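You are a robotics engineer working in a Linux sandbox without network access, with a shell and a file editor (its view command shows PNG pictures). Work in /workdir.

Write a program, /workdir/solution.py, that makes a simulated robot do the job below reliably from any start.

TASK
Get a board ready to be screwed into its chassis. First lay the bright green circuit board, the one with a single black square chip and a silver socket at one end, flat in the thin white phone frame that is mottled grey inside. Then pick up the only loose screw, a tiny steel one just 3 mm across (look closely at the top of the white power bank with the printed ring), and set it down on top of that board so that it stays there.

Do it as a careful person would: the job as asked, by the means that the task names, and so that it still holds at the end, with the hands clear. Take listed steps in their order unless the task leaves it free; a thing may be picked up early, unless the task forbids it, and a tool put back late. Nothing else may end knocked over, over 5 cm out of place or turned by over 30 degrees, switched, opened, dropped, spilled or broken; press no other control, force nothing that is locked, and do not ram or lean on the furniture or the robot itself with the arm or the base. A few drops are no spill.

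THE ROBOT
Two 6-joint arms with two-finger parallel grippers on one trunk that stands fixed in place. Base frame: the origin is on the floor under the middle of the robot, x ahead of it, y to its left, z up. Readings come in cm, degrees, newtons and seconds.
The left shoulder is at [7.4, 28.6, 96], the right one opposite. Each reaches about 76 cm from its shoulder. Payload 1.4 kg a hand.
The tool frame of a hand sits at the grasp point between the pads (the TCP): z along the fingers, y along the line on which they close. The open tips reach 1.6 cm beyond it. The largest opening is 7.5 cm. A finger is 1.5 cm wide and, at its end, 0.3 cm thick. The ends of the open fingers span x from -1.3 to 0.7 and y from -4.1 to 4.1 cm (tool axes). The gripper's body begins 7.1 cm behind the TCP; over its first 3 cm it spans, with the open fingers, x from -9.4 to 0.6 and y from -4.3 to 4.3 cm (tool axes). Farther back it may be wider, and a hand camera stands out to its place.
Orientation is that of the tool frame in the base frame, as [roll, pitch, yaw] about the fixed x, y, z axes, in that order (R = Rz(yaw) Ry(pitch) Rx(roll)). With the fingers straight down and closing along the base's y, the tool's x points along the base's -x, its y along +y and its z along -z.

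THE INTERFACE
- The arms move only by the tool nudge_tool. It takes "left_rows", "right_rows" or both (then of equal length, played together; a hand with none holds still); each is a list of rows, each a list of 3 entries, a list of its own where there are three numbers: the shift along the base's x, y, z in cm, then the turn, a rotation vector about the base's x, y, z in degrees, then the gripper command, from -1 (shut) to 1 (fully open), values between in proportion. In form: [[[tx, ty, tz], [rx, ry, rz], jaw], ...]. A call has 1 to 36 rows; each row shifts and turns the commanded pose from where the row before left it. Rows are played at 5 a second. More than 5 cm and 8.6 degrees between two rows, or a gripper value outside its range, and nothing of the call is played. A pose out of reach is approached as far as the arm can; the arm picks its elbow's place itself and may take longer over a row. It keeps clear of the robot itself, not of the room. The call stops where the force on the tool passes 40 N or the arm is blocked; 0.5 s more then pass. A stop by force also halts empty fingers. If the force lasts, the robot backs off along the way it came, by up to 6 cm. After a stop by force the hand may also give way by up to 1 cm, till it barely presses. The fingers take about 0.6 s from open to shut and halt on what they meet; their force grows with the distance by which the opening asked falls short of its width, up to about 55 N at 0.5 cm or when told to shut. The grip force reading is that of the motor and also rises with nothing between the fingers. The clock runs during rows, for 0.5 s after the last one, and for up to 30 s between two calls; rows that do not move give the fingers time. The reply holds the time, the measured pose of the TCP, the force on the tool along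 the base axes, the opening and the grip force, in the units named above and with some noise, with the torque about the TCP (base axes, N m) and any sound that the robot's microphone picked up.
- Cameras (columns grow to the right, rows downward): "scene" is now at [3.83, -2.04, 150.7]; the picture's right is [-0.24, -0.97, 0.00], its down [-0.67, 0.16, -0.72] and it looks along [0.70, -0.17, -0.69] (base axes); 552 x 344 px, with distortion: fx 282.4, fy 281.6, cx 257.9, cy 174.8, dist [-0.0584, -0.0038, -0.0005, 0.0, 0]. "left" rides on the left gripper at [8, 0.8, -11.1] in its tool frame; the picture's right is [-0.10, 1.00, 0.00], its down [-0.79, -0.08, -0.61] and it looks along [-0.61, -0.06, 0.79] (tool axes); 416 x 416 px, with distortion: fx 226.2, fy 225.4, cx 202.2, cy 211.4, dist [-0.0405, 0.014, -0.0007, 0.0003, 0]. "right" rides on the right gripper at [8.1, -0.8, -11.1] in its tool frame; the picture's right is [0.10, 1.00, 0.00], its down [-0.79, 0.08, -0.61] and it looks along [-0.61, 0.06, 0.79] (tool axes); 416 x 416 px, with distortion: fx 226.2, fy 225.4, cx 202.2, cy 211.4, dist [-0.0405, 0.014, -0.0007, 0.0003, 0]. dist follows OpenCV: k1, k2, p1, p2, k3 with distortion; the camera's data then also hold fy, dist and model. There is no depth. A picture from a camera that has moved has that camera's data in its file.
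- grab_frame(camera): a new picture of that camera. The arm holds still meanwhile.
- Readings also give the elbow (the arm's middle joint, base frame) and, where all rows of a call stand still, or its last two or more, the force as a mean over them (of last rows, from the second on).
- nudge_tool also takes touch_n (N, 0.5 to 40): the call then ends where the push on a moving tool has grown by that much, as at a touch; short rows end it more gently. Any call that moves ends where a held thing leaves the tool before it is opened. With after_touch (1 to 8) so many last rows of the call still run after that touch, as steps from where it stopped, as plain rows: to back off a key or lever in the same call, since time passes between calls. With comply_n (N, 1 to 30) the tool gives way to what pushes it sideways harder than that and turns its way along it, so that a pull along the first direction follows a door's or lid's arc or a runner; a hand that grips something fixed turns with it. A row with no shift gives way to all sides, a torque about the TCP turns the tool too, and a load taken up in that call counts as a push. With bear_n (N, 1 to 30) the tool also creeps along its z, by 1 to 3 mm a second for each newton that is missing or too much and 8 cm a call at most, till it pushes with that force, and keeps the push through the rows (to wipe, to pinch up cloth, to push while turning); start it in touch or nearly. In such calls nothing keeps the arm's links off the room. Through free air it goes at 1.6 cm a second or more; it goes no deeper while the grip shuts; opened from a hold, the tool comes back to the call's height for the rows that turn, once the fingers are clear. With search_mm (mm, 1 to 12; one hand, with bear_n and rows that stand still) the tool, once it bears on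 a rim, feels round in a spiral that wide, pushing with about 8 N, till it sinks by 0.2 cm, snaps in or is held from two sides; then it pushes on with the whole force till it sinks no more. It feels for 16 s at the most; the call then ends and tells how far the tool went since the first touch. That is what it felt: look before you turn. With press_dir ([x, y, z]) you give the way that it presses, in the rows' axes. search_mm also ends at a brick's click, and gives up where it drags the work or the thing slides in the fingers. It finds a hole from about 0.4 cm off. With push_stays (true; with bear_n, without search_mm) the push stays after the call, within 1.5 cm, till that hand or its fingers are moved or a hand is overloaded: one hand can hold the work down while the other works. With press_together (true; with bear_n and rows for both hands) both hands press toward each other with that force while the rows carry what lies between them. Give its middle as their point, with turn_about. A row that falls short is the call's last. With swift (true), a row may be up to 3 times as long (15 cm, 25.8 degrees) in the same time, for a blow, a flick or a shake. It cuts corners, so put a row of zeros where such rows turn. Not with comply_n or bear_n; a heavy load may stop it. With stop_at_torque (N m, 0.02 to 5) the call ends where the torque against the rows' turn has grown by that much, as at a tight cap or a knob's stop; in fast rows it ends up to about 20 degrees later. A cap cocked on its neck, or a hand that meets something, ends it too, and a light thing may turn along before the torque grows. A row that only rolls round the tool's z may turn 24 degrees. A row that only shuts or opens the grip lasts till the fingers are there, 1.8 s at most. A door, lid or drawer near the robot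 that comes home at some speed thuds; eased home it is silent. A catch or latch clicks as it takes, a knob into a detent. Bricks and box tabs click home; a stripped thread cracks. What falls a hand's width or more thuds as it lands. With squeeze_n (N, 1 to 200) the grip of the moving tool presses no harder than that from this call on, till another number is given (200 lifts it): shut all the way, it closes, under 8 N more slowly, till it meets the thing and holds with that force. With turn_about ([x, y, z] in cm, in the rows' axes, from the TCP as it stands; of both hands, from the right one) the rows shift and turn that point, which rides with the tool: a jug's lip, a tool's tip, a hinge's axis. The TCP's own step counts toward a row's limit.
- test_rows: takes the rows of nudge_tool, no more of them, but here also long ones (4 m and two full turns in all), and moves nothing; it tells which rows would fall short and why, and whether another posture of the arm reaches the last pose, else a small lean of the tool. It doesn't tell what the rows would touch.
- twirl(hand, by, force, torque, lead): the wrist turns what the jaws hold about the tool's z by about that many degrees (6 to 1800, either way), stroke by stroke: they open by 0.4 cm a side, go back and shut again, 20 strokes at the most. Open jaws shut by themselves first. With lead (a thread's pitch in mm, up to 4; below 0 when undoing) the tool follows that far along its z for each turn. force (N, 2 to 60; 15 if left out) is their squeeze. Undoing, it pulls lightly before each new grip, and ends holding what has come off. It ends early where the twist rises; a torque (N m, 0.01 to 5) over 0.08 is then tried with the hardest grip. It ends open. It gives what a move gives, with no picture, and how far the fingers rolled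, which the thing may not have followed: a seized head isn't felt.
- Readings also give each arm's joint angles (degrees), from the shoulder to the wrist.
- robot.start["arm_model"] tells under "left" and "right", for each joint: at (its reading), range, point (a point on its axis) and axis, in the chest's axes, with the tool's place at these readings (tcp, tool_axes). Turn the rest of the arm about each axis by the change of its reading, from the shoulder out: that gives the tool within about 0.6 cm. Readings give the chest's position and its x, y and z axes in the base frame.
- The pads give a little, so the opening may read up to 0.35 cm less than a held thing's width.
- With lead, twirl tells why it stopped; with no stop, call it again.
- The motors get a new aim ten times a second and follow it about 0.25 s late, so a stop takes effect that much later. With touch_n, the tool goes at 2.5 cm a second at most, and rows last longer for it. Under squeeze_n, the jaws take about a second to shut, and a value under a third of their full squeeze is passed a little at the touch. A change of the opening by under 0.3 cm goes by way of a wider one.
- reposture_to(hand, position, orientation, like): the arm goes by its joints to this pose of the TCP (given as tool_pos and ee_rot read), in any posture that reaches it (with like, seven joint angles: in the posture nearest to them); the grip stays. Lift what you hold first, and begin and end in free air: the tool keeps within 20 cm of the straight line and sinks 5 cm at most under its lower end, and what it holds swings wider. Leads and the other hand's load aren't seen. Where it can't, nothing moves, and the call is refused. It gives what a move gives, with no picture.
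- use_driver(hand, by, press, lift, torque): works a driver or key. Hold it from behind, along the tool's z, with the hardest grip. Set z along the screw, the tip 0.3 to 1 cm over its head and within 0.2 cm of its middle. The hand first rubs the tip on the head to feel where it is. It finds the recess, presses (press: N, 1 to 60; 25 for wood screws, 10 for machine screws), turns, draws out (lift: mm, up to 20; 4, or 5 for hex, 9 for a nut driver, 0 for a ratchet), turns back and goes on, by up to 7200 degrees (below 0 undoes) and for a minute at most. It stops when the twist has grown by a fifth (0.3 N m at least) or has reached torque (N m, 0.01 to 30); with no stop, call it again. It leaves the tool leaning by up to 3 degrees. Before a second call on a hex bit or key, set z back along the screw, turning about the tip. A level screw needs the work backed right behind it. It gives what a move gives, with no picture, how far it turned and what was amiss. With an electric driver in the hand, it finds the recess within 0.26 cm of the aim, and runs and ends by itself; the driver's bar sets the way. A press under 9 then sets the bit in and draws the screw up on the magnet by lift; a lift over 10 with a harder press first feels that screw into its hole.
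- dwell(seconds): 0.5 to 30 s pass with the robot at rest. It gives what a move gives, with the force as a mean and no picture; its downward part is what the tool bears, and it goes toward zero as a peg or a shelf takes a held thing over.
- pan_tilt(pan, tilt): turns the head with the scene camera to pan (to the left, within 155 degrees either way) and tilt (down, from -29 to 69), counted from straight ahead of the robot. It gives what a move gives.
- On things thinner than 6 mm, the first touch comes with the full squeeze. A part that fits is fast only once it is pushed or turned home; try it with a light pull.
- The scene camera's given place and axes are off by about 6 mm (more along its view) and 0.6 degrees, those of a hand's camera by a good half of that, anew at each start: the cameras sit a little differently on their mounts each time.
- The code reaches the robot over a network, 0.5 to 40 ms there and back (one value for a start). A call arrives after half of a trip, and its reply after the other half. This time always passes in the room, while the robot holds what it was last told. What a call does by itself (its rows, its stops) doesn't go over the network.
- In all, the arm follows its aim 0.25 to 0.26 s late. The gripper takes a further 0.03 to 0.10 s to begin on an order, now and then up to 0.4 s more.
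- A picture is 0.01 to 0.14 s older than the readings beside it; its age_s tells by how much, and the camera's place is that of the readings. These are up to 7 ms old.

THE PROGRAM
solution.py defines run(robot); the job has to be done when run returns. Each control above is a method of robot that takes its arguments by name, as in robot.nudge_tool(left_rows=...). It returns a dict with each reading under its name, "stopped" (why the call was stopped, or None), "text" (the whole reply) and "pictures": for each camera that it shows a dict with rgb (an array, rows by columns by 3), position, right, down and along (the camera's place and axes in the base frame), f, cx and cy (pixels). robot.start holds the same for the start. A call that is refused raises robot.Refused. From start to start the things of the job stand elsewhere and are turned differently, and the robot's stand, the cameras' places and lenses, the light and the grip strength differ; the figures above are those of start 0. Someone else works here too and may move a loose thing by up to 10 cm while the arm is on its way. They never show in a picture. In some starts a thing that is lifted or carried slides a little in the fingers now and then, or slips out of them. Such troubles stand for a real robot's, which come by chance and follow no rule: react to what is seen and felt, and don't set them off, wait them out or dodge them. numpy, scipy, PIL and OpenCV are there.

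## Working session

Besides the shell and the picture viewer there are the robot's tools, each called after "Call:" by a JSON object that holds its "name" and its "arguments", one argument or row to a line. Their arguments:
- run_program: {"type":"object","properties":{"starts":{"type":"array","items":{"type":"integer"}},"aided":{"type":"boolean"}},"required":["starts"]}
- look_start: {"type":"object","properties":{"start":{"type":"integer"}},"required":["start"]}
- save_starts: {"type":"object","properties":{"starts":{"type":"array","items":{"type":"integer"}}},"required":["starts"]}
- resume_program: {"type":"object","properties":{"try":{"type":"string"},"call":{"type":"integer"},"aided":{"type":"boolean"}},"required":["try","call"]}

Start 0 reads:
clock: 0.0
left_tool_pos: [26.98, 3.9, 97.27]
left_ee_rot: [-179.3, 0.0, 179.9]
left_ft_force: [-0.9, -0.2, -0.5]
left_torque: [-0.01, 0.0, 0.02]
left_opening: 7.5
left_finger_force: 0.0
left_joint angles: [45.6, 19.9, 0.0, 82.8, 76.8, 89.5, 45.5]
left_elbow: [13.69, 22.21, 120.78]
right_tool_pos: [33.98, -25.76, 93.87]
right_ee_rot: [179.7, 0.3, 180.0]
right_ft_force: [0.5, -0.1, -0.7]
right_torque: [-0.01, 0.0, 0.0]
right_opening: 7.5
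right_finger_force: 0.3
right_joint angles: [7.3, 12.2, 0.0, 100.4, 67.0, 89.7, 7.3]
right_elbow: [13.49, -29.0, 121.81]
chest position: [0.02, 0.0, 95.99]
chest axes: [[1.0, -0.0002, 0.0], [0.0002, 1.0, 0.0], [0.0, 0.0, 1.0]]
head pan, tilt: [-13.6, 43.6]
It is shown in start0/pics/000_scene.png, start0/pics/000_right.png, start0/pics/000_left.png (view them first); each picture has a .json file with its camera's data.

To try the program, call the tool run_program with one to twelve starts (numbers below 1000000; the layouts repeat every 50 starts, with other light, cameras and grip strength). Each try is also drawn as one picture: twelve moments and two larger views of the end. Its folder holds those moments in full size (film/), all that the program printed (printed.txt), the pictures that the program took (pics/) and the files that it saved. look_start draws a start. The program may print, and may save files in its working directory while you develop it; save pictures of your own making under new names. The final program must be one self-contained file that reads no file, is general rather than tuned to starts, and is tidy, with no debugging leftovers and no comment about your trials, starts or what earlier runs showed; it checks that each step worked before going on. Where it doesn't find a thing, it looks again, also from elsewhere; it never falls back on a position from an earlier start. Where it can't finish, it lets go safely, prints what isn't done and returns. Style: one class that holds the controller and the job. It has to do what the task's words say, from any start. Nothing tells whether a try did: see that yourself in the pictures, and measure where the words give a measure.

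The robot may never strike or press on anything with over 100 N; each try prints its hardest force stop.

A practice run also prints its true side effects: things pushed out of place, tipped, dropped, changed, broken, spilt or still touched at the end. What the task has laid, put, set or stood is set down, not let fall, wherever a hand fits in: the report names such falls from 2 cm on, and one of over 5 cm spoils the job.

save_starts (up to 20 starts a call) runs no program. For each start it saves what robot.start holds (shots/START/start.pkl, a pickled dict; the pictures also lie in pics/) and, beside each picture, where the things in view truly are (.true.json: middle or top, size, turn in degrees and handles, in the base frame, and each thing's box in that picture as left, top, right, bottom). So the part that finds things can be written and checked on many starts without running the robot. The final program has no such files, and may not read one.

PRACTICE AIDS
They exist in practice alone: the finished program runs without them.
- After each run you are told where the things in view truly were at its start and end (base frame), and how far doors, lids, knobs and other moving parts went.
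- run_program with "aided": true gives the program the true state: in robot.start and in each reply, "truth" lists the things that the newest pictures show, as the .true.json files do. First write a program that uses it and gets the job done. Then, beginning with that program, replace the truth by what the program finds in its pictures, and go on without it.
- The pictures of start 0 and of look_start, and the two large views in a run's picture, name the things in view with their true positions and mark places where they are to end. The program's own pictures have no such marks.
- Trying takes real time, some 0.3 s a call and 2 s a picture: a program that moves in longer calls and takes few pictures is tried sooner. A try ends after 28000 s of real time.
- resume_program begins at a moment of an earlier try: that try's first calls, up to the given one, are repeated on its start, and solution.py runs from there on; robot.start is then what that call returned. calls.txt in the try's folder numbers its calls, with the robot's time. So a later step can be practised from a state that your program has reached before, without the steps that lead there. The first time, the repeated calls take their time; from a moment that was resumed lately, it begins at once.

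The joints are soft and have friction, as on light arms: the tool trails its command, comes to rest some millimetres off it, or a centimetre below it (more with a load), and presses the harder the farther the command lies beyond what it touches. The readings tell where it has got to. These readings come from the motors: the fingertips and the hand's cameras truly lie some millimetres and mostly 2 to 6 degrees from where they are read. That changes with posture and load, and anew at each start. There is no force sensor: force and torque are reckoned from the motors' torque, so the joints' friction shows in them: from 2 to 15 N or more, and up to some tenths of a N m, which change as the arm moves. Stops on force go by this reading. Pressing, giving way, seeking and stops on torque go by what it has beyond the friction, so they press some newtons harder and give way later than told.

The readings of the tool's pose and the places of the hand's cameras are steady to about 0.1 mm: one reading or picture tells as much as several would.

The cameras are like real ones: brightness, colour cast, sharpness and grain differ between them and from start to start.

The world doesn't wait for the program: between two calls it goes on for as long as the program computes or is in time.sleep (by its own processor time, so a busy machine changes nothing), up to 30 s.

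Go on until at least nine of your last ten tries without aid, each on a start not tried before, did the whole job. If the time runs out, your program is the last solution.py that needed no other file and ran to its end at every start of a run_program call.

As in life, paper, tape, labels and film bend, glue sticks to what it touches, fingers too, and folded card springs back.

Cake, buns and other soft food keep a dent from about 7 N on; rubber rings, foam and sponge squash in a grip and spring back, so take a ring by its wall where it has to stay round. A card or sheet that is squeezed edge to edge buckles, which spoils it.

```bash
cd /workdir; ls -laR . | head -50; cat start0/pics/*.json; nproc; free -g; python3 -c "import cv2, scipy, numpy; print(cv2.__version__, scipy.__version__, numpy.__version__)"; pip list 2>/dev/null
```

```text
.:
total 16
drwxr-xr-x  4 agent agent 4096 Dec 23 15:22 .
drwxr-xr-x 22 root  root  4096 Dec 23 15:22 ..
drwxr-xr-x  2 agent agent 4096 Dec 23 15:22 pics
drwxr-xr-x  3 agent agent 4096 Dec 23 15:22 start0

./pics:
total 8
drwxr-xr-x 2 agent agent 4096 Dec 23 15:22 .
drwxr-xr-x 4 agent agent 4096 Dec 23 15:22 ..

./start0:
total 12
drwxr-xr-x 3 agent agent 4096 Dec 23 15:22 .
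drwxr-xr-x 4 agent agent 4096 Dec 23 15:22 ..
drwxr-xr-x 2 agent agent 4096 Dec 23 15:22 pics

./start0/pics:
total 764
drwxr-xr-x 2 agent agent   4096 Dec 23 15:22 .
drwxr-xr-x 3 agent agent   4096 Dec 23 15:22 ..
-rw-r--r-- 1 agent agent    271 Jan  1  1970 000_left.json
-rw-r--r-- 1 agent agent 254825 Jan  1  1970 000_left.png
-rw-r--r-- 1 agent agent    274 Jan  1  1970 000_right.json
-rw-r--r-- 1 agent agent 206043 Jan  1  1970 000_right.png
-rw-r--r-- 1 agent agent    271 Jan  1  1970 000_scene.json
-rw-r--r-- 1 agent agent 292291 Jan  1  1970 000_scene.png
{"position": [18.98, 4.84, 108.4], "right": [0.1009, 0.9948, -0.0126], "down": [0.7859, -0.0719, 0.6141], "along": [0.61, -0.0719, -0.7891], "f": 226.2, "cx": 202.2, "cy": 211.4, "fy": 225.4, "dist": [-0.0405, 0.014, -0.0007, 0.0003, 0], "model": "radial", "age_s": 0.04}{"position": [25.86, -26.58, 105.01], "right": [-0.0957, 0.9954, 0.0051], "down": [0.7826, 0.0721, 0.6183], "along": [0.6151, 0.0631, -0.786], "f": 226.2, "cx": 202.2, "cy": 211.4, "fy": 225.4, "dist": [-0.0405, 0.014, -0.0007, 0.0003, 0], "model": "radial", "age_s": 0.053}{"position": [3.83, -2.04, 150.7], "right": [-0.2354, -0.9719, 0.0], "down": [-0.6701, 0.1623, -0.7243], "along": [0.7039, -0.1705, -0.6895], "f": 282.4, "cx": 257.9, "cy": 174.8, "fy": 281.6, "dist": [-0.0584, -0.0038, -0.0005, 0.0, 0], "model": "radial", "age_s": 0.04}2
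               total        used        free      shared  buff/cache   available
Mem:               3           0           3           0           0           3
Swap:              0           0           0
4.12.0 1.16.1 2.3.5
```

View /workdir/start0/pics/000_scene.png

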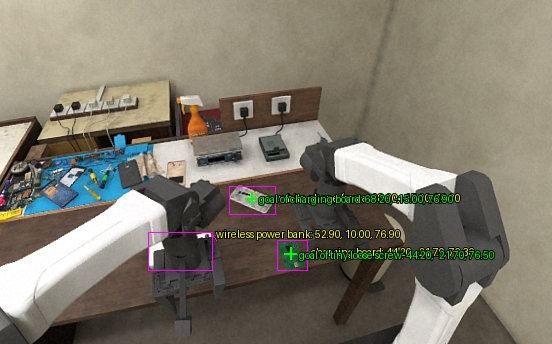

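View /workdir/start0/pics/000_right.png

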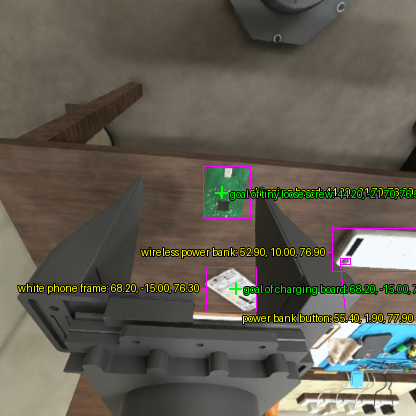

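View /workdir/start0/pics/000_left.png

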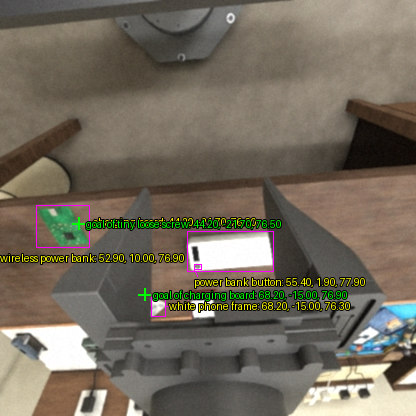

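Call:
{"name": "save_starts", "arguments": {
  "starts": [0,1,2,3,4,5,6,7,8,9,10,11,12,13,14,15,16,17,18,19]
}}

```text
shots/0: start.pkl, pics/000_scene.true.json, pics/000_right.true.json, pics/000_left.true.json
shots/1: start.pkl, pics/000_scene.true.json, pics/000_right.true.json, pics/000_left.true.json
shots/2: start.pkl, pics/000_scene.true.json, pics/000_right.true.json, pics/000_left.true.json
shots/3: start.pkl, pics/000_scene.true.json, pics/000_right.true.json, pics/000_left.true.json
shots/4: start.pkl, pics/000_scene.true.json, pics/000_right.true.json, pics/000_left.true.json
shots/5: start.pkl, pics/000_scene.true.json, pics/000_right.true.json, pics/000_left.true.json
shots/6: start.pkl, pics/000_scene.true.json, pics/000_right.true.json, pics/000_left.true.json
shots/7: start.pkl, pics/000_scene.true.json, pics/000_right.true.json, pics/000_left.true.json
shots/8: start.pkl, pics/000_scene.true.json, pics/000_right.true.json, pics/000_left.true.json
shots/9: start.pkl, pics/000_scene.true.json, pics/000_right.true.json, pics/000_left.true.json
shots/10: start.pkl, pics/000_scene.true.json, pics/000_right.true.json, pics/000_left.true.json
shots/11: start.pkl, pics/000_scene.true.json, pics/000_right.true.json, pics/000_left.true.json
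shots/12: start.pkl, pics/000_scene.true.json, pics/000_right.true.json, pics/000_left.true.json
shots/13: start.pkl, pics/000_scene.true.json, pics/000_right.true.json, pics/000_left.true.json
shots/14: start.pkl, pics/000_scene.true.json, pics/000_right.true.json, pics/000_left.true.json
shots/15: start.pkl, pics/000_scene.true.json, pics/000_right.true.json, pics/000_left.true.json
shots/16: start.pkl, pics/000_scene.true.json, pics/000_right.true.json, pics/000_left.true.json
shots/17: start.pkl, pics/000_scene.true.json, pics/000_right.true.json, pics/000_left.true.json
shots/18: start.pkl, pics/000_scene.true.json, pics/000_right.true.json, pics/000_left.true.json
shots/19: start.pkl, pics/000_scene.true.json, pics/000_right.true.json, pics/000_left.true.json
```

```bash
cd /workdir; ls -R shots | head -40; cat shots/0/pics/*.true.json; python3 -c "
import pickle
d=pickle.load(open('shots/0/start.pkl','rb'))
for k,v in d.items():
    if k=='pictures':
        for c,p in v.items(): print(c,{a:(b if a!='rgb' else b.shape) for a,b in p.items()})
    else: print(k,':',v)
"
```

```text
shots:
0
1
10
11
12
13
14
15
16
17
18
19
2
3
4
5
6
7
8
9

shots/0:
pics
start.pkl

shots/0/pics:
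000_left.json
000_left.png
000_left.true.json
000_right.json
000_right.png
000_right.true.json
000_scene.json
000_scene.png
000_scene.true.json

shots/1:
pics
start.pkl
{"time_s": 0.0, "things": [{"name": "charging board", "centre": [44.2, -21.7, 76.3], "size": [9.0, 6.0, 0.6], "yaw": -178.0, "tilt": 0, "foot_top_z": [76.0, 76.6], "box": [36, 205, 89, 247]}, {"name": "white phone frame", "centre": [68.2, -15.0, 76.3], "size": [14.8, 7.2, 0.6], "yaw": 47.0, "tilt": 0, "foot_top_z": [76.0, 76.6], "box": [151, 297, 165, 316]}, {"name": "wireless power bank", "centre": [52.9, 10.0, 76.9], "size": [8.0, 19.0, 1.8], "yaw": 0.0, "tilt": 0, "foot_top_z": [76.0, 77.8], "box": [187, 231, 273, 271]}, {"name": "power bank button", "centre": [55.4, 1.9, 77.9], "handles": [[55.4, 1.9, 78.0]], "moves": "slides", "axis": [0.0, 0.0, -1.0], "now": -0.0, "shut_open": [0.0, 0.2], "box": [194, 264, 201, 269]}]}{"time_s": 0.0, "things": [{"name": "charging board", "centre": [44.2, -21.7, 76.3], "size": [9.0, 6.0, 0.6], "yaw": -178.0, "tilt": 0, "foot_top_z": [76.0, 76.6], "box": [203, 166, 250, 218]}, {"name": "white phone frame", "centre": [68.2, -15.0, 76.3], "size": [14.8, 7.2, 0.6], "yaw": 47.0, "tilt": 0, "foot_top_z": [76.0, 76.6], "box": [206, 267, 256, 311]}, {"name": "wireless power bank", "centre": [52.9, 10.0, 76.9], "size": [8.0, 19.0, 1.8], "yaw": 0.0, "tilt": 0, "foot_top_z": [76.0, 77.8], "box": [332, 228, 418, 271]}, {"name": "power bank button", "centre": [55.4, 1.9, 77.9], "handles": [[55.4, 1.9, 78.0]], "moves": "slides", "axis": [0.0, 0.0, -1.0], "now": -0.0, "shut_open": [0.0, 0.2], "box": [340, 258, 350, 264]}]}{"time_s": 0.0, "things": [{"name": "charging board", "centre": [44.2, -21.7, 76.3], "size": [9.0, 6.0, 0.6], "yaw": -178.0, "tilt": 0, "foot_top_z": [76.0, 76.6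], "box": [277, 240, 307, 270]}, {"name": "white phone frame", "centre": [68.2, -15.0, 76.3], "size": [14.8, 7.2, 0.6], "yaw": 47.0, "tilt": 0, "foot_top_z": [76.0, 76.6], "box": [229, 186, 275, 214]}, {"name": "wireless power bank", "centre": [52.9, 10.0, 76.9], "size": [8.0, 19.0, 1.8], "yaw": 0.0, "tilt": 0, "foot_top_z": [76.0, 77.8], "box": [148, 232, 212, 270]}, {"name": "power bank button", "centre": [55.4, 1.9, 77.9], "handles": [[55.4, 1.9, 78.0]], "moves": "slides", "axis": [0.0, 0.0, -1.0], "now": -0.0, "shut_open": [0.0, 0.2]}]}stopped : None
text : clock: 0.0
left_tool_pos: [26.98, 3.9, 97.27]
left_ee_rot: [-179.3, 0.0, 179.9]
left_ft_force: [-0.9, -0.2, -0.5]
left_torque: [-0.01, 0.0, 0.02]
left_opening: 7.5
left_finger_force: 0.0
left_joint angles: [45.6, 19.9, 0.0, 82.8, 76.8, 89.5, 45.5]
left_elbow: [13.69, 22.21, 120.78]
right_tool_pos: [33.98, -25.76, 93.87]
right_ee_rot: [179.7, 0.3, 180.0]
right_ft_force: [0.5, -0.1, -0.7]
right_torque: [-0.01, 0.0, 0.0]
right_opening: 7.5
right_finger_force: 0.3
right_joint angles: [7.3, 12.2, 0.0, 100.4, 67.0, 89.7, 7.3]
right_elbow: [13.49, -29.0, 121.81]
chest position: [0.02, 0.0, 95.99]
chest axes: [[1.0, -0.0002, 0.0], [0.0002, 1.0, 0.0], [0.0, 0.0, 1.0]]
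head pan, tilt: [-13.6, 43.6]
clock : 0.0
left_tool_pos : [26.98, 3.9, 97.27]
left_ee_rot : [-179.3, 0.0, 179.9]
left_ft_force : [-0.9, -0.2, -0.5]
left_torque : [-0.01, 0.0, 0.02]
left_opening : 7.5
left_finger_force : 0.0
left_joint angles : [45.6, 19.9, 0.0, 82.8, 76.8, 89.5, 45.5]
left_elbow : [13.69, 22.21, 120.78]
right_tool_pos : [33.98, -25.76, 93.87]
right_ee_rot : [179.7, 0.3, 180.0]
right_ft_force : [0.5, -0.1, -0.7]
right_torque : [-0.01, 0.0, 0.0]
right_opening : 7.5
right_finger_force : 0.3
right_joint angles : [7.3, 12.2, 0.0, 100.4, 67.0, 89.7, 7.3]
right_elbow : [13.49, -29.0, 121.81]
chest position : [0.02, 0.0, 95.99]
chest axes : [[1.0, -0.0002, 0.0], [0.0002, 1.0, 0.0], [0.0, 0.0, 1.0]]
head pan, tilt : [-13.6, 43.6]
scene {'position': array([  3.83,  -2.04, 150.7 ]), 'right': array([-0.2354, -0.9719,  0.    ]), 'down': array([-0.6701,  0.1623, -0.7243]), 'along': array([ 0.7039, -0.1705, -0.6895]), 'f': 282.4, 'cx': 257.9, 'cy': 174.8, 'fy': 281.6, 'dist': array([-0.0584, -0.0038, -0.0005,  0.    ,  0.    ]), 'model': 'radial', 'age_s': 0.04, 'rgb': (344, 552, 3)}
right {'position': array([ 25.86, -26.58, 105.01]), 'right': array([-0.0957,  0.9954,  0.0051]), 'down': array([0.7826, 0.0721, 0.6183]), 'along': array([ 0.6151,  0.0631, -0.786 ]), 'f': 226.2, 'cx': 202.2, 'cy': 211.4, 'fy': 225.4, 'dist': array([-0.0405,  0.014 , -0.0007,  0.0003,  0.    ]), 'model': 'radial', 'age_s': 0.053, 'rgb': (416, 416, 3)}
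left {'position': array([ 18.98,   4.84, 108.4 ]), 'right': array([ 0.1009,  0.9948, -0.0126]), 'down': array([ 0.7859, -0.0719,  0.6141]), 'along': array([ 0.61  , -0.0719, -0.7891]), 'f': 226.2, 'cx': 202.2, 'cy': 211.4, 'fy': 225.4, 'dist': array([-0.0405,  0.014 , -0.0007,  0.0003,  0.    ]), 'model': 'radial', 'age_s': 0.04, 'rgb': (416, 416, 3)}
arm_model : {'left': {'at': [45.58, 19.87, 0.0, 82.84, 76.78, 89.51, 45.46], 'range': [[-148.0, 173.0], [-88.0, 118.0], [0.0, 0.0], [2.0, 175.0], [-88.0, 88.0], [2.0, 178.0], [-118.0, 118.0]], 'point': [[6.0, 30.0, -4.09], [7.4, 28.57, 0.0], [7.4, 28.57, 0.0], [13.68, 22.16, 24.83], [31.33, 4.15, 25.29], [34.14, 1.28, 17.93], [31.38, 4.06, 14.36]], 'axis': [[0.0, 0.0, -1.0], [0.7142, 0.6999, 0.0], [0.0, 0.0, 0.0], [0.7142, 0.6999, 0.0], [0.7142, 0.6999, 0.0], [0.6999, -0.7142, 0.0089], [-0.0001, 0.0123, 0.9999]], 'slides': [False, False, False, False, False, False, False], 'tcp': [26.98, 3.91, 1.26], 'tool_axes': [[-1.0, 0.0021, -0.0001], [0.0021, 0.9999, -0.0123], [0.0001, -0.0123, -0.9999]]}, 'right': {'at': [7.32, 12.19, 0.0, 100.4, 67.02, 89.7, 7.34], 'range': [[-148.0, 173.0], [-88.0, 118.0], [0.0, 0.0], [2.0, 175.0], [-88.0, 88.0], [2.0, 178.0], [-118.0, 118.0]], 'point': [[6.0, -30.0, -4.09], [7.98, -29.74, 0.0], [7.98, -29.74, 0.0], [13.51, -29.03, 25.8], [38.24, -25.86, 21.93], [42.2, -25.35, 14.56], [38.31, -25.83, 11.0]], 'axis': [[0.0, 0.0, 1.0], [-0.1274, 0.9919, 0.0], [0.0, 0.0, 0.0], [-0.1274, 0.9919, 0.0], [-0.1274, 0.9919, 0.0], [-0.9918, -0.1274, -0.0067], [0.006, 0.006, -1.0]], 'slides': [False, False, False, False, False, False, False], 'tcp': [33.98, -25.75, -2.13], 'tool_axes': [[-1.0, 0.0004, -0.006], [0.0004, 1.0, 0.006], [0.006, 0.006, -1.0]]}}
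```

Call:
{"name": "save_starts", "arguments": {
  "starts": [20,21,22,23,24,25,26,27,28,29,30,31,32,33,34,35,36,37,38,39]
}}

```text
shots/20: start.pkl, pics/000_scene.true.json, pics/000_right.true.json, pics/000_left.true.json
shots/21: start.pkl, pics/000_scene.true.json, pics/000_right.true.json, pics/000_left.true.json
shots/22: start.pkl, pics/000_scene.true.json, pics/000_right.true.json, pics/000_left.true.json
shots/23: start.pkl, pics/000_scene.true.json, pics/000_right.true.json, pics/000_left.true.json
shots/24: start.pkl, pics/000_scene.true.json, pics/000_right.true.json, pics/000_left.true.json
shots/25: start.pkl, pics/000_scene.true.json, pics/000_right.true.json, pics/000_left.true.json
shots/26: start.pkl, pics/000_scene.true.json, pics/000_right.true.json, pics/000_left.true.json
shots/27: start.pkl, pics/000_scene.true.json, pics/000_right.true.json, pics/000_left.true.json
shots/28: start.pkl, pics/000_scene.true.json, pics/000_right.true.json, pics/000_left.true.json
shots/29: start.pkl, pics/000_scene.true.json, pics/000_right.true.json, pics/000_left.true.json
shots/30: start.pkl, pics/000_scene.true.json, pics/000_right.true.json, pics/000_left.true.json
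shots/31: start.pkl, pics/000_scene.true.json, pics/000_right.true.json, pics/000_left.true.json
shots/32: start.pkl, pics/000_scene.true.json, pics/000_right.true.json, pics/000_left.true.json
shots/33: start.pkl, pics/000_scene.true.json, pics/000_right.true.json, pics/000_left.true.json
shots/34: start.pkl, pics/000_scene.true.json, pics/000_right.true.json, pics/000_left.true.json
shots/35: start.pkl, pics/000_scene.true.json, pics/000_right.true.json, pics/000_left.true.json
shots/36: start.pkl, pics/000_scene.true.json, pics/000_right.true.json, pics/000_left.true.json
shots/37: start.pkl, pics/000_scene.true.json, pics/000_right.true.json, pics/000_left.true.json
shots/38: start.pkl, pics/000_scene.true.json, pics/000_right.true.json, pics/000_left.true.json
shots/39: start.pkl, pics/000_scene.true.json, pics/000_right.true.json, pics/000_left.true.json
```

```bash
cd /workdir; mkdir -p tools view; cat > tools/summ.py <<'E'
import pickle,json,glob,os,sys
import numpy as np
for s in sorted(int(x) for x in os.listdir('shots')):
    d=pickle.load(open(f'shots/{s}/start.pkl','rb'))
    T={}
    for c in ['scene','left','right']:
        for t in json.load(open(f'shots/{s}/pics/000_{c}.true.json'))['things']:
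            T.setdefault(t['name'],t)
    print(s,'L',d['left_tool_pos'],'R',d['right_tool_pos'],'head',d['head pan, tilt'],'chest',d['chest position'])
    for n,t in T.items():
        print('     ',n,t['centre'],t.get('size'),t.get('yaw'),t.get('tilt'))
E
python3 tools/summ.py | head -110
python3 - <<'E'
import pickle,cv2,numpy as np
for k in range(2):
    ims=[pickle.load(open(f'/workdir/shots/{s}/start.pkl','rb'))['scene' ]['rgb'] if 0 else cv2.imread(f'/workdir/shots/{s}/pics/000_scene.png') for s in range(k*9,k*9+9)]
    cv2.imwrite(f'/workdir/view/m{k}.png',np.vstack([np.hstack(ims[i*3:i*3+3]) for i in range(3)]))
E
```

```text
0 L [26.98, 3.9, 97.27] R [33.98, -25.76, 93.87] head [-13.6, 43.6] chest [0.02, 0.0, 95.99]
      charging board [44.2, -21.7, 76.3] [9.0, 6.0, 0.6] -178.0 0
      white phone frame [68.2, -15.0, 76.3] [14.8, 7.2, 0.6] 47.0 0
      wireless power bank [52.9, 10.0, 76.9] [8.0, 19.0, 1.8] 0.0 0
      power bank button [55.4, 1.9, 77.9] None None None
1 L [37.03, 14.2, 93.97] R [30.41, -13.68, 97.63] head [29.2, 68.8] chest [0.01, -0.0, 96.0]
      charging board [37.3, -7.1, 76.3] [9.0, 6.0, 0.6] -167.0 0
      white phone frame [53.7, -0.2, 76.3] [14.8, 7.2, 0.6] -36.0 0
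      power bank button [45.4, 11.9, 77.9] None None None
      wireless power bank [42.9, 20.0, 76.9] [8.0, 19.0, 1.8] 0.0 0
      red opened phone [63.5, 12.0, 76.4] [7.3, 15.0, 0.8] -90.0 0
      gold back cover [78.0, 20.5, 76.3] [14.6, 7.2, 0.6] -4.0 0
2 L [27.12, 3.6, 98.62] R [29.45, -15.83, 98.33] head [-25.6, 49.4] chest [0.02, 0.0, 96.01]
      charging board [43.8, -22.4, 76.3] [9.0, 6.0, 0.6] 109.0 0
      white phone frame [56.0, -8.0, 76.3] [14.8, 7.2, 0.6] 145.0 0
      power bank button [55.4, 6.9, 77.9] None None None
      wireless power bank [52.9, 15.0, 76.9] [8.0, 19.0, 1.8] 0.0 0
3 L [32.65, 6.36, 93.92] R [36.74, -25.15, 93.87] head [-23.9, 55.1] chest [-0.02, -0.01, 96.0]
      charging board [49.6, -23.9, 76.3] [9.0, 6.0, 0.6] 64.0 0
      white phone frame [55.8, -5.2, 76.3] [14.8, 7.2, 0.6] 153.0 0
      power bank button [50.4, 6.9, 77.9] None None None
      wireless power bank [47.9, 15.0, 76.9] [8.0, 19.0, 1.8] 0.0 0
      red opened phone [68.5, 7.0, 76.4] [7.3, 15.0, 0.8] -90.0 0
4 L [31.73, 10.27, 93.9] R [24.64, -48.09, 96.33] head [19.0, 43.9] chest [-0.01, 0.0, 96.01]
      charging board [53.5, -16.9, 76.3] [9.0, 6.0, 0.6] -58.0 0
      white phone frame [62.5, -3.6, 76.3] [14.8, 7.2, 0.6] -16.0 0
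      wireless power bank [52.9, 15.0, 76.9] [8.0, 19.0, 1.8] 0.0 0
      power bank button [55.4, 6.9, 77.9] None None None
5 L [32.4, 7.74, 93.97] R [23.87, -48.78, 101.06] head [-6.6, 43.4] chest [0.0, 0.0, 96.0]
      charging board [49.2, -19.9, 76.3] [9.0, 6.0, 0.6] 150.0 0
      white phone frame [56.6, -4.7, 76.3] [14.8, 7.2, 0.6] -165.0 0
      wireless power bank [47.9, 15.0, 76.9] [8.0, 19.0, 1.8] 0.0 0
      power bank button [50.4, 6.9, 77.9] None None None
      red opened phone [68.5, 7.0, 76.4] [7.3, 15.0, 0.8] -90.0 0
6 L [26.47, 6.65, 97.22] R [23.32, -48.57, 100.48] head [-18.3, 51.7] chest [0.01, 0.02, 95.97]
      charging board [47.6, -18.7, 76.3] [9.0, 6.0, 0.6] -64.0 0
      white phone frame [64.8, -8.8, 76.3] [14.8, 7.2, 0.6] -108.0 0
      power bank button [50.4, 6.9, 77.9] None None None
      wireless power bank [47.9, 15.0, 76.9] [8.0, 19.0, 1.8] 0.0 0
7 L [31.42, 10.9, 98.42] R [23.24, -49.38, 96.95] head [-19.6, 45.2] chest [-0.01, -0.01, 96.0]
      charging board [58.9, -24.5, 76.3] [9.0, 6.0, 0.6] 177.0 0
      white phone frame [67.5, -8.5, 76.3] [14.8, 7.2, 0.6] 86.0 0
      wireless power bank [52.9, 15.0, 76.9] [8.0, 19.0, 1.8] 0.0 0
      power bank button [55.4, 6.9, 77.9] None None None
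8 L [27.26, 2.81, 93.94] R [35.23, -26.19, 93.85] head [-30.8, 68.2] chest [0.01, -0.01, 95.99]
      charging board [40.8, -30.0, 76.3] [9.0, 6.0, 0.6] -30.0 0
      white phone frame [43.8, -10.6, 76.3] [14.8, 7.2, 0.6] 44.0 0
      wireless power bank [47.9, 10.0, 76.9] [8.0, 19.0, 1.8] 0.0 0
      power bank button [50.4, 1.9, 77.9] None None None
      red opened phone [68.5, 2.0, 76.4] [7.3, 15.0, 0.8] -90.0 0
9 L [40.02, 23.27, 93.84] R [31.92, -10.11, 93.85] head [-1.2, 62.0] chest [-0.02, 0.0, 96.0]
      charging board [41.1, -3.6, 76.3] [9.0, 6.0, 0.6] -122.0 0
      white phone frame [65.4, 0.0, 76.3] [14.8, 7.2, 0.6] -23.0 0
      wireless power bank [47.9, 20.0, 76.9] [8.0, 19.0, 1.8] 0.0 0
      red opened phone [68.5, 12.0, 76.4] [7.3, 15.0, 0.8] -90.0 0
10 L [25.98, 8.89, 100.41] R [28.08, -18.05, 101.82] head [17.6, 56.4] chest [0.01, -0.01, 95.97]
      charging board [42.5, -17.8, 76.3] [9.0, 6.0, 0.6] 171.0 0
      white phone frame [69.4, -8.6, 76.3] [14.8, 7.2, 0.6] -107.0 0
      wireless power bank [52.9, 15.0, 76.9] [8.0, 19.0, 1.8] 0.0 0
      power bank button [55.4, 6.9, 77.9] None None None
11 L [31.92, 9.41, 97.15] R [37.93, -23.7, 93.81] head [-2.2, 57.6] chest [-0.01, 0.01, 96.02]
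      charging board [36.4, -16.1, 76.3] [9.0, 6.0, 0.6] -80.0 0
      white phone frame [57.6, -11.0, 76.3] [14.8, 7.2, 0.6] 105.0 0
      power bank button [45.4, 6.9, 77.9] None None None
      wireless power bank [42.9, 15.0, 76.9] [8.0, 19.0, 1.8] 0.0 0
      red opened phone [63.5, 7.0, 76.4] [7.3, 15.0, 0.8] -90.0 0
12 L [26.96, 3.66, 97.37] R [29.93, -25.57, 101.76] head [0.4, 58.9] chest [-0.01, 0.01, 96.01]
      charging board [52.3, -21.3, 76.3] [9.0, 6.0, 0.6] 74.0 0
      white phone frame [68.0, -17.9, 76.3] [14.8, 7.2, 0.6] 133.0 0
      wireless power bank [52.9, 10.0, 76.9] [8.0, 19.0, 1.8] 0.0 0
      power bank button [55.4, 1.9, 77.9] None None None
13 L [27.26, 2.8, 93.95] R [22.24, -50.76, 97.25] head [-20.8, 43.9] chest [0.01, -0.0, 95.97]
      charging board [48.6, -29.5, 76.3] [9.0, 6.0, 0.6] -152.0 0
      white phone frame [66.5, -6.5, 76.3] [14.8, 7.2, 0.6] 87.0 0
      power bank button [50.4, 6.9, 77.9] None None None
      wireless power bank [47.9, 15.0, 76.9] [8.0, 19.0, 1.8] 0.0 0
      red opened phone [68.5, 7.0, 76.4] [7.3, 15.0, 0.8] -90.0 0
14 L [31.22, 12.22, 99.54] R [36.91, -13.97, 93.83] head [-9.5, 51.7] chest [0.0, -0.0, 95.98]
      charging board [35.0, -4.8, 76.3] [9.0, 6.0, 0.6] -161.0 0
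      white phone frame [48.0, -2.0, 76.3] [14.8, 7.2, 0.6] -90.0 0
      wireless power bank [42.9, 15.0, 76.9] [8.0, 19.0, 1.8] 0.0 0
      power bank button [45.4, 6.9, 77.9] None None None
      red opened phone [63.5, 7.0, 76.4] [7.3, 15.0, 0.8] -90.0 0
      hot plate dial [78.5, -7.8, 78.8] None None None
15 L [26.79, 4.56, 99.27] R [33.21, -21.41, 98.42] head [4.1, 54.3] chest [0.03, -0.02, 96.0]
      charging board [45.3, -24.0, 76.3] [9.0, 6.0, 0.6] -169.0 0
      white phone frame [62.8, -11.7, 76.3] [14.8, 7.2, 0.6] -98.0 0
      wireless power bank [47.9, 10.0, 76.9] [8.0, 19.0, 1.8] 0.0 0
      power bank button [50.4, 1.9, 77.9] None None None
16 L [27.22, 2.72, 96.12] R [21.22, -51.28, 97.1] head [-7.0, 63.2] chest [-0.0, 0.02, 96.01]
      charging board [48.8, -27.4, 76.3] [9.0, 6.0, 0.6] -178.0 0
      white phone frame [50.9, -15.2, 76.3] [14.8, 7.2, 0.6] 175.0 0
      power bank button [45.4, 6.9, 77.9] None None None
      wireless power bank [42.9, 15.0, 76.9] [8.0, 19.0, 1.8] 0.0 0
      red opened phone [63.5, 7.0, 76.4] [7.3, 15.0, 0.8] -90.0 0
17 L [25.53, 10.01, 101.38] R [35.09, -18.07, 93.83] head [-6.5, 62.6] chest [0.0, 0.01, 96.0]
      charging board [44.1, -17.0, 76.3] [9.0, 6.0, 0.6] -114.0 0
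      white phone frame [57.1, -2.7, 76.3] [14.8, 7.2, 0.6] 150.0 0
      power bank button [50.4, 11.9, 77.9] None None None
      wireless power bank [47.9, 20.0, 76.9] [8.0, 19.0, 1.8] 0.0 0
18 L [27.33, 1.61, 93.93] R [29.3, -26.35, 93.83] head [-22.8, 55.7] chest [0.02, -0.0, 96.01]
      charging board [44.6, -25.3, 76.3] [9.0, 6.0, 0.6] -117.0 0
      white phone frame [58.4, -10.8, 76.3] [14.8, 7.2, 0.6] -4.0 0
      wireless power bank [47.9, 10.0, 76.9] [8.0, 19.0, 1.8] 0.0 0
      power bank button [50.4, 1.9, 77.9] None None None
      red opened phone [68.5, 2.0, 76.4] [7.3, 15.0, 0.8] -90.0 0
19 L [32.76, 6.12, 93.99] R [28.37, -27.08, 99.1] head [-29.2, 56.7] chest [0.01, -0.03, 96.01]
      charging board [39.3, -29.7, 76.3] [9.0, 6.0, 0.6] 34.0 0
      white phone frame [62.9, -11.8, 76.3] [14.8, 7.2, 0.6] -86.0 0
      wireless power bank [47.9, 10.0, 76.9] [8.0, 19.0, 1.8] 0.0 0
```

View /workdir/view/m0.png

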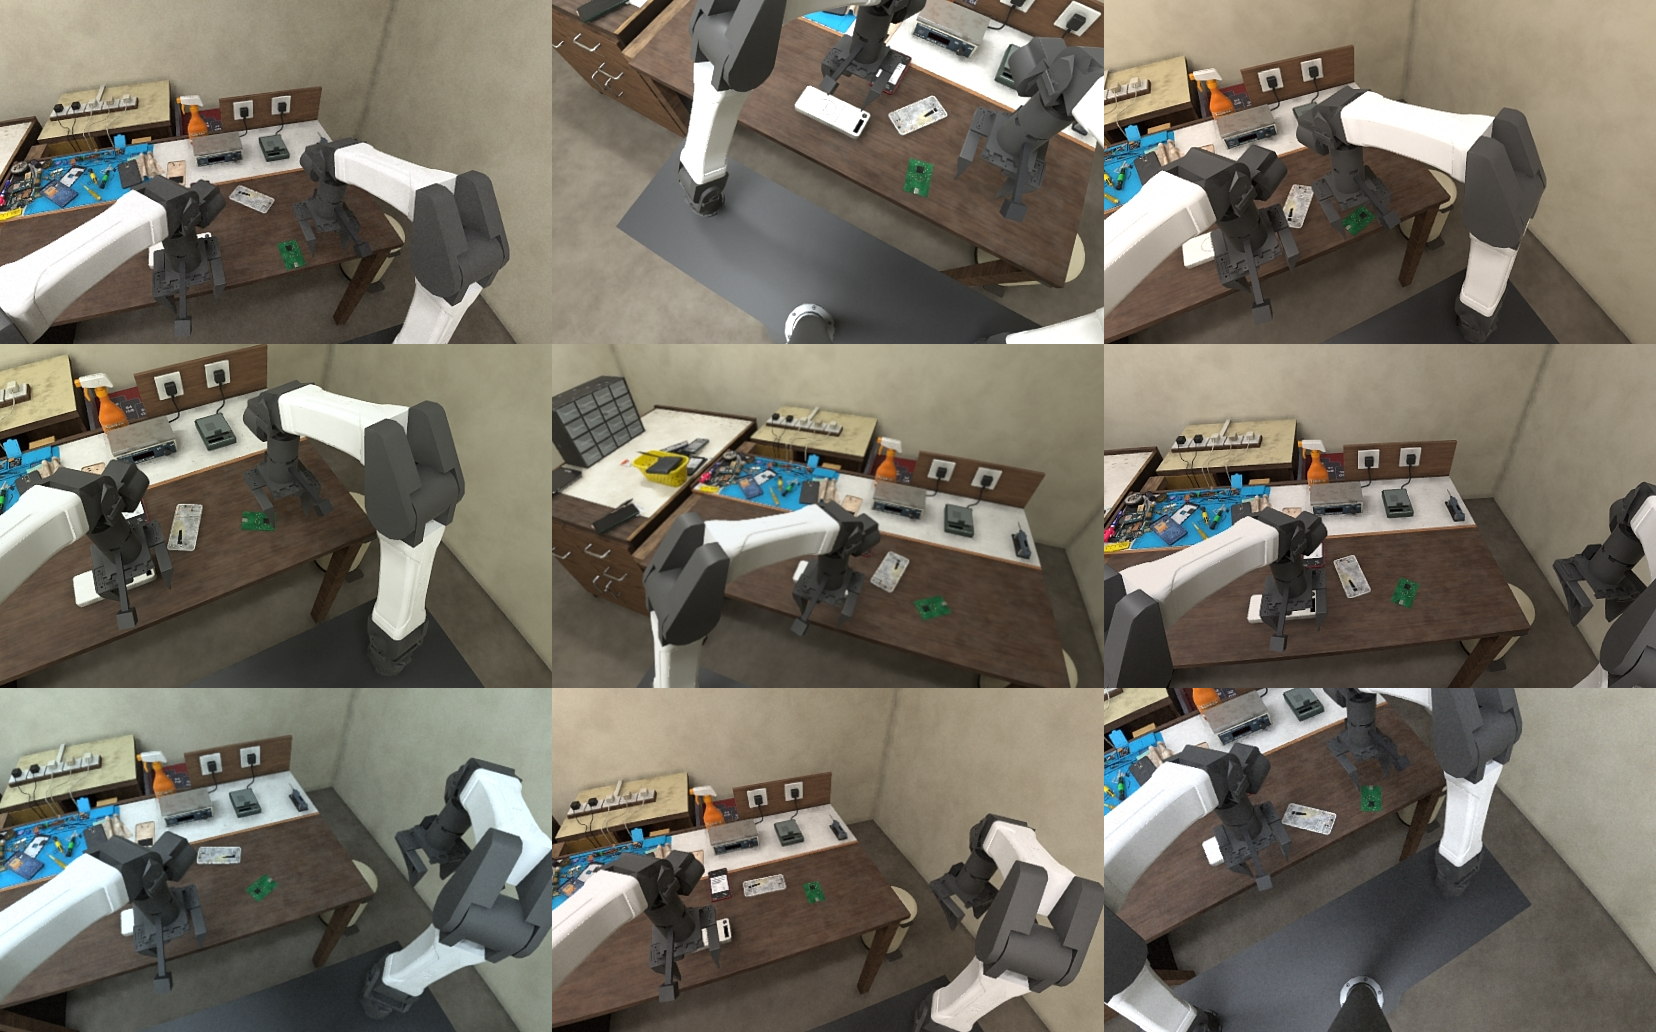

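```bash
cd /workdir; python3 tools/summ.py | grep -v -e "^[0-9]" -e button -e "red op" -e gold -e dial| awk '{print}' | sort | cut -c1-90 | awk 'NR%1==0' | head -130
```

```text
      charging board [33.9, -26.2, 76.3] [9.0, 6.0, 0.6] -77.0 0
      charging board [35.0, -4.8, 76.3] [9.0, 6.0, 0.6] -161.0 0
      charging board [35.3, -13.2, 76.3] [9.0, 6.0, 0.6] -11.0 0
      charging board [36.0, -20.6, 76.3] [9.0, 6.0, 0.6] 142.0 0
      charging board [36.4, -16.1, 76.3] [9.0, 6.0, 0.6] -80.0 0
      charging board [36.4, -8.7, 76.3] [9.0, 6.0, 0.6] -123.0 0
      charging board [37.3, -7.1, 76.3] [9.0, 6.0, 0.6] -167.0 0
      charging board [37.4, -21.1, 76.3] [9.0, 6.0, 0.6] 78.0 0
      charging board [37.6, -15.4, 76.3] [9.0, 6.0, 0.6] -170.0 0
      charging board [38.8, -21.3, 76.3] [9.0, 6.0, 0.6] 22.0 0
      charging board [39.0, -25.5, 76.3] [9.0, 6.0, 0.6] -140.0 0
      charging board [39.3, -29.7, 76.3] [9.0, 6.0, 0.6] 34.0 0
      charging board [39.7, -22.0, 76.3] [9.0, 6.0, 0.6] 89.0 0
      charging board [40.1, -16.1, 76.3] [9.0, 6.0, 0.6] 1.0 0
      charging board [40.5, -29.1, 76.3] [9.0, 6.0, 0.6] -76.0 0
      charging board [40.8, -30.0, 76.3] [9.0, 6.0, 0.6] -30.0 0
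      charging board [41.1, -3.6, 76.3] [9.0, 6.0, 0.6] -122.0 0
      charging board [42.5, -17.8, 76.3] [9.0, 6.0, 0.6] 171.0 0
      charging board [42.6, -24.0, 76.3] [9.0, 6.0, 0.6] -94.0 0
      charging board [43.8, -22.4, 76.3] [9.0, 6.0, 0.6] 109.0 0
      charging board [43.9, -26.6, 76.3] [9.0, 6.0, 0.6] 20.0 0
      charging board [44.1, -17.0, 76.3] [9.0, 6.0, 0.6] -114.0 0
      charging board [44.2, -21.7, 76.3] [9.0, 6.0, 0.6] -178.0 0
      charging board [44.5, -17.5, 76.3] [9.0, 6.0, 0.6] 77.0 0
      charging board [44.6, -25.3, 76.3] [9.0, 6.0, 0.6] -117.0 0
      charging board [44.9, -29.5, 76.3] [9.0, 6.0, 0.6] 121.0 0
      charging board [45.3, -24.0, 76.3] [9.0, 6.0, 0.6] -169.0 0
      charging board [45.4, -20.0, 76.3] [9.0, 6.0, 0.6] 54.0 0
      charging board [46.3, -14.5, 76.3] [9.0, 6.0, 0.6] 179.0 0
      charging board [47.6, -18.7, 76.3] [9.0, 6.0, 0.6] -64.0 0
      charging board [48.6, -29.5, 76.3] [9.0, 6.0, 0.6] -152.0 0
      charging board [48.8, -27.4, 76.3] [9.0, 6.0, 0.6] -178.0 0
      charging board [49.2, -19.9, 76.3] [9.0, 6.0, 0.6] 150.0 0
      charging board [49.2, -20.9, 76.3] [9.0, 6.0, 0.6] -121.0 0
      charging board [49.6, -23.9, 76.3] [9.0, 6.0, 0.6] 64.0 0
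      charging board [50.2, -22.5, 76.3] [9.0, 6.0, 0.6] 41.0 0
      charging board [52.3, -21.3, 76.3] [9.0, 6.0, 0.6] 74.0 0
      charging board [53.5, -16.9, 76.3] [9.0, 6.0, 0.6] -58.0 0
      charging board [56.0, -27.9, 76.3] [9.0, 6.0, 0.6] 62.0 0
      charging board [58.9, -24.5, 76.3] [9.0, 6.0, 0.6] 177.0 0
      white phone frame [41.7, -6.8, 76.3] [14.8, 7.2, 0.6] -23.0 0
      white phone frame [43.8, -10.6, 76.3] [14.8, 7.2, 0.6] 44.0 0
      white phone frame [44.1, -7.2, 76.3] [14.8, 7.2, 0.6] -93.0 0
      white phone frame [47.7, -6.1, 76.3] [14.8, 7.2, 0.6] 22.0 0
      white phone frame [48.0, -2.0, 76.3] [14.8, 7.2, 0.6] -90.0 0
      white phone frame [48.0, -7.0, 76.3] [14.8, 7.2, 0.6] -90.0 0
      white phone frame [50.2, -6.0, 76.3] [14.8, 7.2, 0.6] 161.0 0
      white phone frame [50.6, -9.9, 76.3] [14.8, 7.2, 0.6] -167.0 0
      white phone frame [50.9, -15.2, 76.3] [14.8, 7.2, 0.6] 175.0 0
      white phone frame [53.0, -9.2, 76.3] [14.8, 7.2, 0.6] -173.0 0
      white phone frame [53.5, -5.1, 76.3] [14.8, 7.2, 0.6] 18.0 0
      white phone frame [53.7, -0.2, 76.3] [14.8, 7.2, 0.6] -36.0 0
      white phone frame [54.9, -15.8, 76.3] [14.8, 7.2, 0.6] 111.0 0
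      white phone frame [55.8, -5.2, 76.3] [14.8, 7.2, 0.6] 153.0 0
      white phone frame [56.0, -8.0, 76.3] [14.8, 7.2, 0.6] 145.0 0
      white phone frame [56.5, -11.0, 76.3] [14.8, 7.2, 0.6] -59.0 0
      white phone frame [56.6, -4.7, 76.3] [14.8, 7.2, 0.6] -165.0 0
      white phone frame [57.1, -2.7, 76.3] [14.8, 7.2, 0.6] 150.0 0
      white phone frame [57.2, -7.6, 76.3] [14.8, 7.2, 0.6] -116.0 0
      white phone frame [57.6, -11.0, 76.3] [14.8, 7.2, 0.6] 105.0 0
      white phone frame [57.7, -8.0, 76.3] [14.8, 7.2, 0.6] -169.0 0
      white phone frame [57.7, -9.1, 76.3] [14.8, 7.2, 0.6] 156.0 0
      white phone frame [57.9, -12.9, 76.3] [14.8, 7.2, 0.6] -10.0 0
      white phone frame [58.4, -10.8, 76.3] [14.8, 7.2, 0.6] -4.0 0
      white phone frame [58.6, -11.3, 76.3] [14.8, 7.2, 0.6] -78.0 0
      white phone frame [59.3, -0.8, 76.3] [14.8, 7.2, 0.6] -165.0 0
      white phone frame [60.8, -11.9, 76.3] [14.8, 7.2, 0.6] -158.0 0
      white phone frame [61.6, -11.4, 76.3] [14.8, 7.2, 0.6] -66.0 0
      white phone frame [62.5, -3.6, 76.3] [14.8, 7.2, 0.6] -16.0 0
      white phone frame [62.8, -11.7, 76.3] [14.8, 7.2, 0.6] -98.0 0
      white phone frame [62.9, -11.8, 76.3] [14.8, 7.2, 0.6] -86.0 0
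      white phone frame [64.1, -10.8, 76.3] [14.8, 7.2, 0.6] -9.0 0
      white phone frame [64.8, -8.8, 76.3] [14.8, 7.2, 0.6] -108.0 0
      white phone frame [65.4, 0.0, 76.3] [14.8, 7.2, 0.6] -23.0 0
      white phone frame [66.5, -6.5, 76.3] [14.8, 7.2, 0.6] 87.0 0
      white phone frame [66.7, -10.3, 76.3] [14.8, 7.2, 0.6] -6.0 0
      white phone frame [67.5, -8.5, 76.3] [14.8, 7.2, 0.6] 86.0 0
      white phone frame [68.0, -17.9, 76.3] [14.8, 7.2, 0.6] 133.0 0
      white phone frame [68.2, -15.0, 76.3] [14.8, 7.2, 0.6] 47.0 0
      white phone frame [69.4, -8.6, 76.3] [14.8, 7.2, 0.6] -107.0 0
      wireless power bank [42.9, 10.0, 76.9] [8.0, 19.0, 1.8] 0.0 0
      wireless power bank [42.9, 10.0, 76.9] [8.0, 19.0, 1.8] 0.0 0
      wireless power bank [42.9, 15.0, 76.9] [8.0, 19.0, 1.8] 0.0 0
      wireless power bank [42.9, 15.0, 76.9] [8.0, 19.0, 1.8] 0.0 0
      wireless power bank [42.9, 15.0, 76.9] [8.0, 19.0, 1.8] 0.0 0
      wireless power bank [42.9, 15.0, 76.9] [8.0, 19.0, 1.8] 0.0 0
      wireless power bank [42.9, 15.0, 76.9] [8.0, 19.0, 1.8] 0.0 0
      wireless power bank [42.9, 15.0, 76.9] [8.0, 19.0, 1.8] 0.0 0
      wireless power bank [42.9, 15.0, 76.9] [8.0, 19.0, 1.8] 0.0 0
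      wireless power bank [42.9, 15.0, 76.9] [8.0, 19.0, 1.8] 0.0 0
      wireless power bank [42.9, 20.0, 76.9] [8.0, 19.0, 1.8] 0.0 0
      wireless power bank [42.9, 20.0, 76.9] [8.0, 19.0, 1.8] 0.0 0
      wireless power bank [42.9, 20.0, 76.9] [8.0, 19.0, 1.8] 0.0 0
      wireless power bank [47.9, 10.0, 76.9] [8.0, 19.0, 1.8] 0.0 0
      wireless power bank [47.9, 10.0, 76.9] [8.0, 19.0, 1.8] 0.0 0
      wireless power bank [47.9, 10.0, 76.9] [8.0, 19.0, 1.8] 0.0 0
      wireless power bank [47.9, 10.0, 76.9] [8.0, 19.0, 1.8] 0.0 0
      wireless power bank [47.9, 10.0, 76.9] [8.0, 19.0, 1.8] 0.0 0
      wireless power bank [47.9, 10.0, 76.9] [8.0, 19.0, 1.8] 0.0 0
      wireless power bank [47.9, 10.0, 76.9] [8.0, 19.0, 1.8] 0.0 0
      wireless power bank [47.9, 10.0, 76.9] [8.0, 19.0, 1.8] 0.0 0
      wireless power bank [47.9, 15.0, 76.9] [8.0, 19.0, 1.8] 0.0 0
      wireless power bank [47.9, 15.0, 76.9] [8.0, 19.0, 1.8] 0.0 0
      wireless power bank [47.9, 15.0, 76.9] [8.0, 19.0, 1.8] 0.0 0
      wireless power bank [47.9, 15.0, 76.9] [8.0, 19.0, 1.8] 0.0 0
      wireless power bank [47.9, 15.0, 76.9] [8.0, 19.0, 1.8] 0.0 0
      wireless power bank [47.9, 15.0, 76.9] [8.0, 19.0, 1.8] 0.0 0
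      wireless power bank [47.9, 15.0, 76.9] [8.0, 19.0, 1.8] 0.0 0
      wireless power bank [47.9, 15.0, 76.9] [8.0, 19.0, 1.8] 0.0 0
      wireless power bank [47.9, 20.0, 76.9] [8.0, 19.0, 1.8] 0.0 0
      wireless power bank [47.9, 20.0, 76.9] [8.0, 19.0, 1.8] 0.0 0
      wireless power bank [52.9, 10.0, 76.9] [8.0, 19.0, 1.8] 0.0 0
      wireless power bank [52.9, 10.0, 76.9] [8.0, 19.0, 1.8] 0.0 0
      wireless power bank [52.9, 10.0, 76.9] [8.0, 19.0, 1.8] 0.0 0
      wireless power bank [52.9, 10.0, 76.9] [8.0, 19.0, 1.8] 0.0 0
      wireless power bank [52.9, 15.0, 76.9] [8.0, 19.0, 1.8] 0.0 0
      wireless power bank [52.9, 15.0, 76.9] [8.0, 19.0, 1.8] 0.0 0
      wireless power bank [52.9, 15.0, 76.9] [8.0, 19.0, 1.8] 0.0 0
      wireless power bank [52.9, 15.0, 76.9] [8.0, 19.0, 1.8] 0.0 0
      wireless power bank [52.9, 15.0, 76.9] [8.0, 19.0, 1.8] 0.0 0
```

```bash
cd /workdir; cat > solution.py <<'E'
import numpy as np
from scipy.spatial.transform import Rotation as Rot
def RR(e): return Rot.from_euler('xyz',e,degrees=True).as_matrix()
DOWN=np.diag([-1.,1,-1])
def Rz(a): return Rot.from_euler('z',a,degrees=True).as_matrix()
def Ry(a): return Rot.from_euler('y',a,degrees=True).as_matrix()
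class C:
    def __init__(s,robot):
        s.r=robot; s.last=robot.start
        s.cmd={h:(np.array(s.last[h+'_tool_pos']),RR(s.last[h+'_ee_rot'])) for h in ('left','right')}
    def go(s,h,p,R,jaw=1,**kw):
        p0,R0=s.cmd[h]
        d=np.array(p)-p0; w=Rot.from_matrix(R@R0.T).as_rotvec(degrees=True)
        n=int(max(1,np.ceil(np.linalg.norm(d)/3),np.ceil(np.linalg.norm(w)/7)))
        rows=[[list(d/n),list(w/n),jaw]]*n+[[[0,0,0],[0,0,0],jaw]]*2
        s.last=s.r.nudge_tool(**{h+'_rows':rows},**kw)
        s.cmd[h]=(np.array(p,float),R)
        L=s.last
        print(h,'cmd',np.round(p,2),'err',np.round(np.array(L[h+'_tool_pos'])-p,2),'rot',np.round(Rot.from_matrix(RR(L[h+'_ee_rot'])@R.T).as_rotvec(degrees=True),1),'F',L[h+'_ft_force'],L['stopped'],list(L['pictures']),L['clock'])
    def pic(s,c):
        r=s.r.grab_frame(camera=c)
        print('pic',c,[ (t['name'],t['centre']) for t in r.get('truth',[])] if isinstance(r.get('truth'),list) else r.get('truth'))
        return r
def run(robot):
    c=C(robot)
    print(robot.start['truth'])
    c.go('left',[45,12,90],DOWN); print(c.last['text'])
    r=c.pic('left'); print(r['text']); print(r.keys())
    c.go('left',[45,12,90],DOWN)
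    c.go('left',[45,12,90],DOWN)
    R=Ry(-25)@DOWN
    c.go('left',[53,12,84],R); c.pic('left')
    c.go('left',[53,12,81],R); c.pic('left')
    c.go('left',[53,12,81],R,-1); c.pic('left')
    c.go('left',[35,30,95],DOWN)
    c.go('right',[44,-21.7,86],DOWN); c.pic('right')
    c.go('right',[44,-21.7,80],DOWN); c.pic('right')
    c.go('right',[44,-21.7,86],DOWN)
    c.go('right',[66,-15,82],Rz(14)@Ry(-45)@DOWN); c.pic('right')
    c.pic('scene')
    c.go('right',[44,-21.7,90],DOWN)
E
```

```text
(no output)
```

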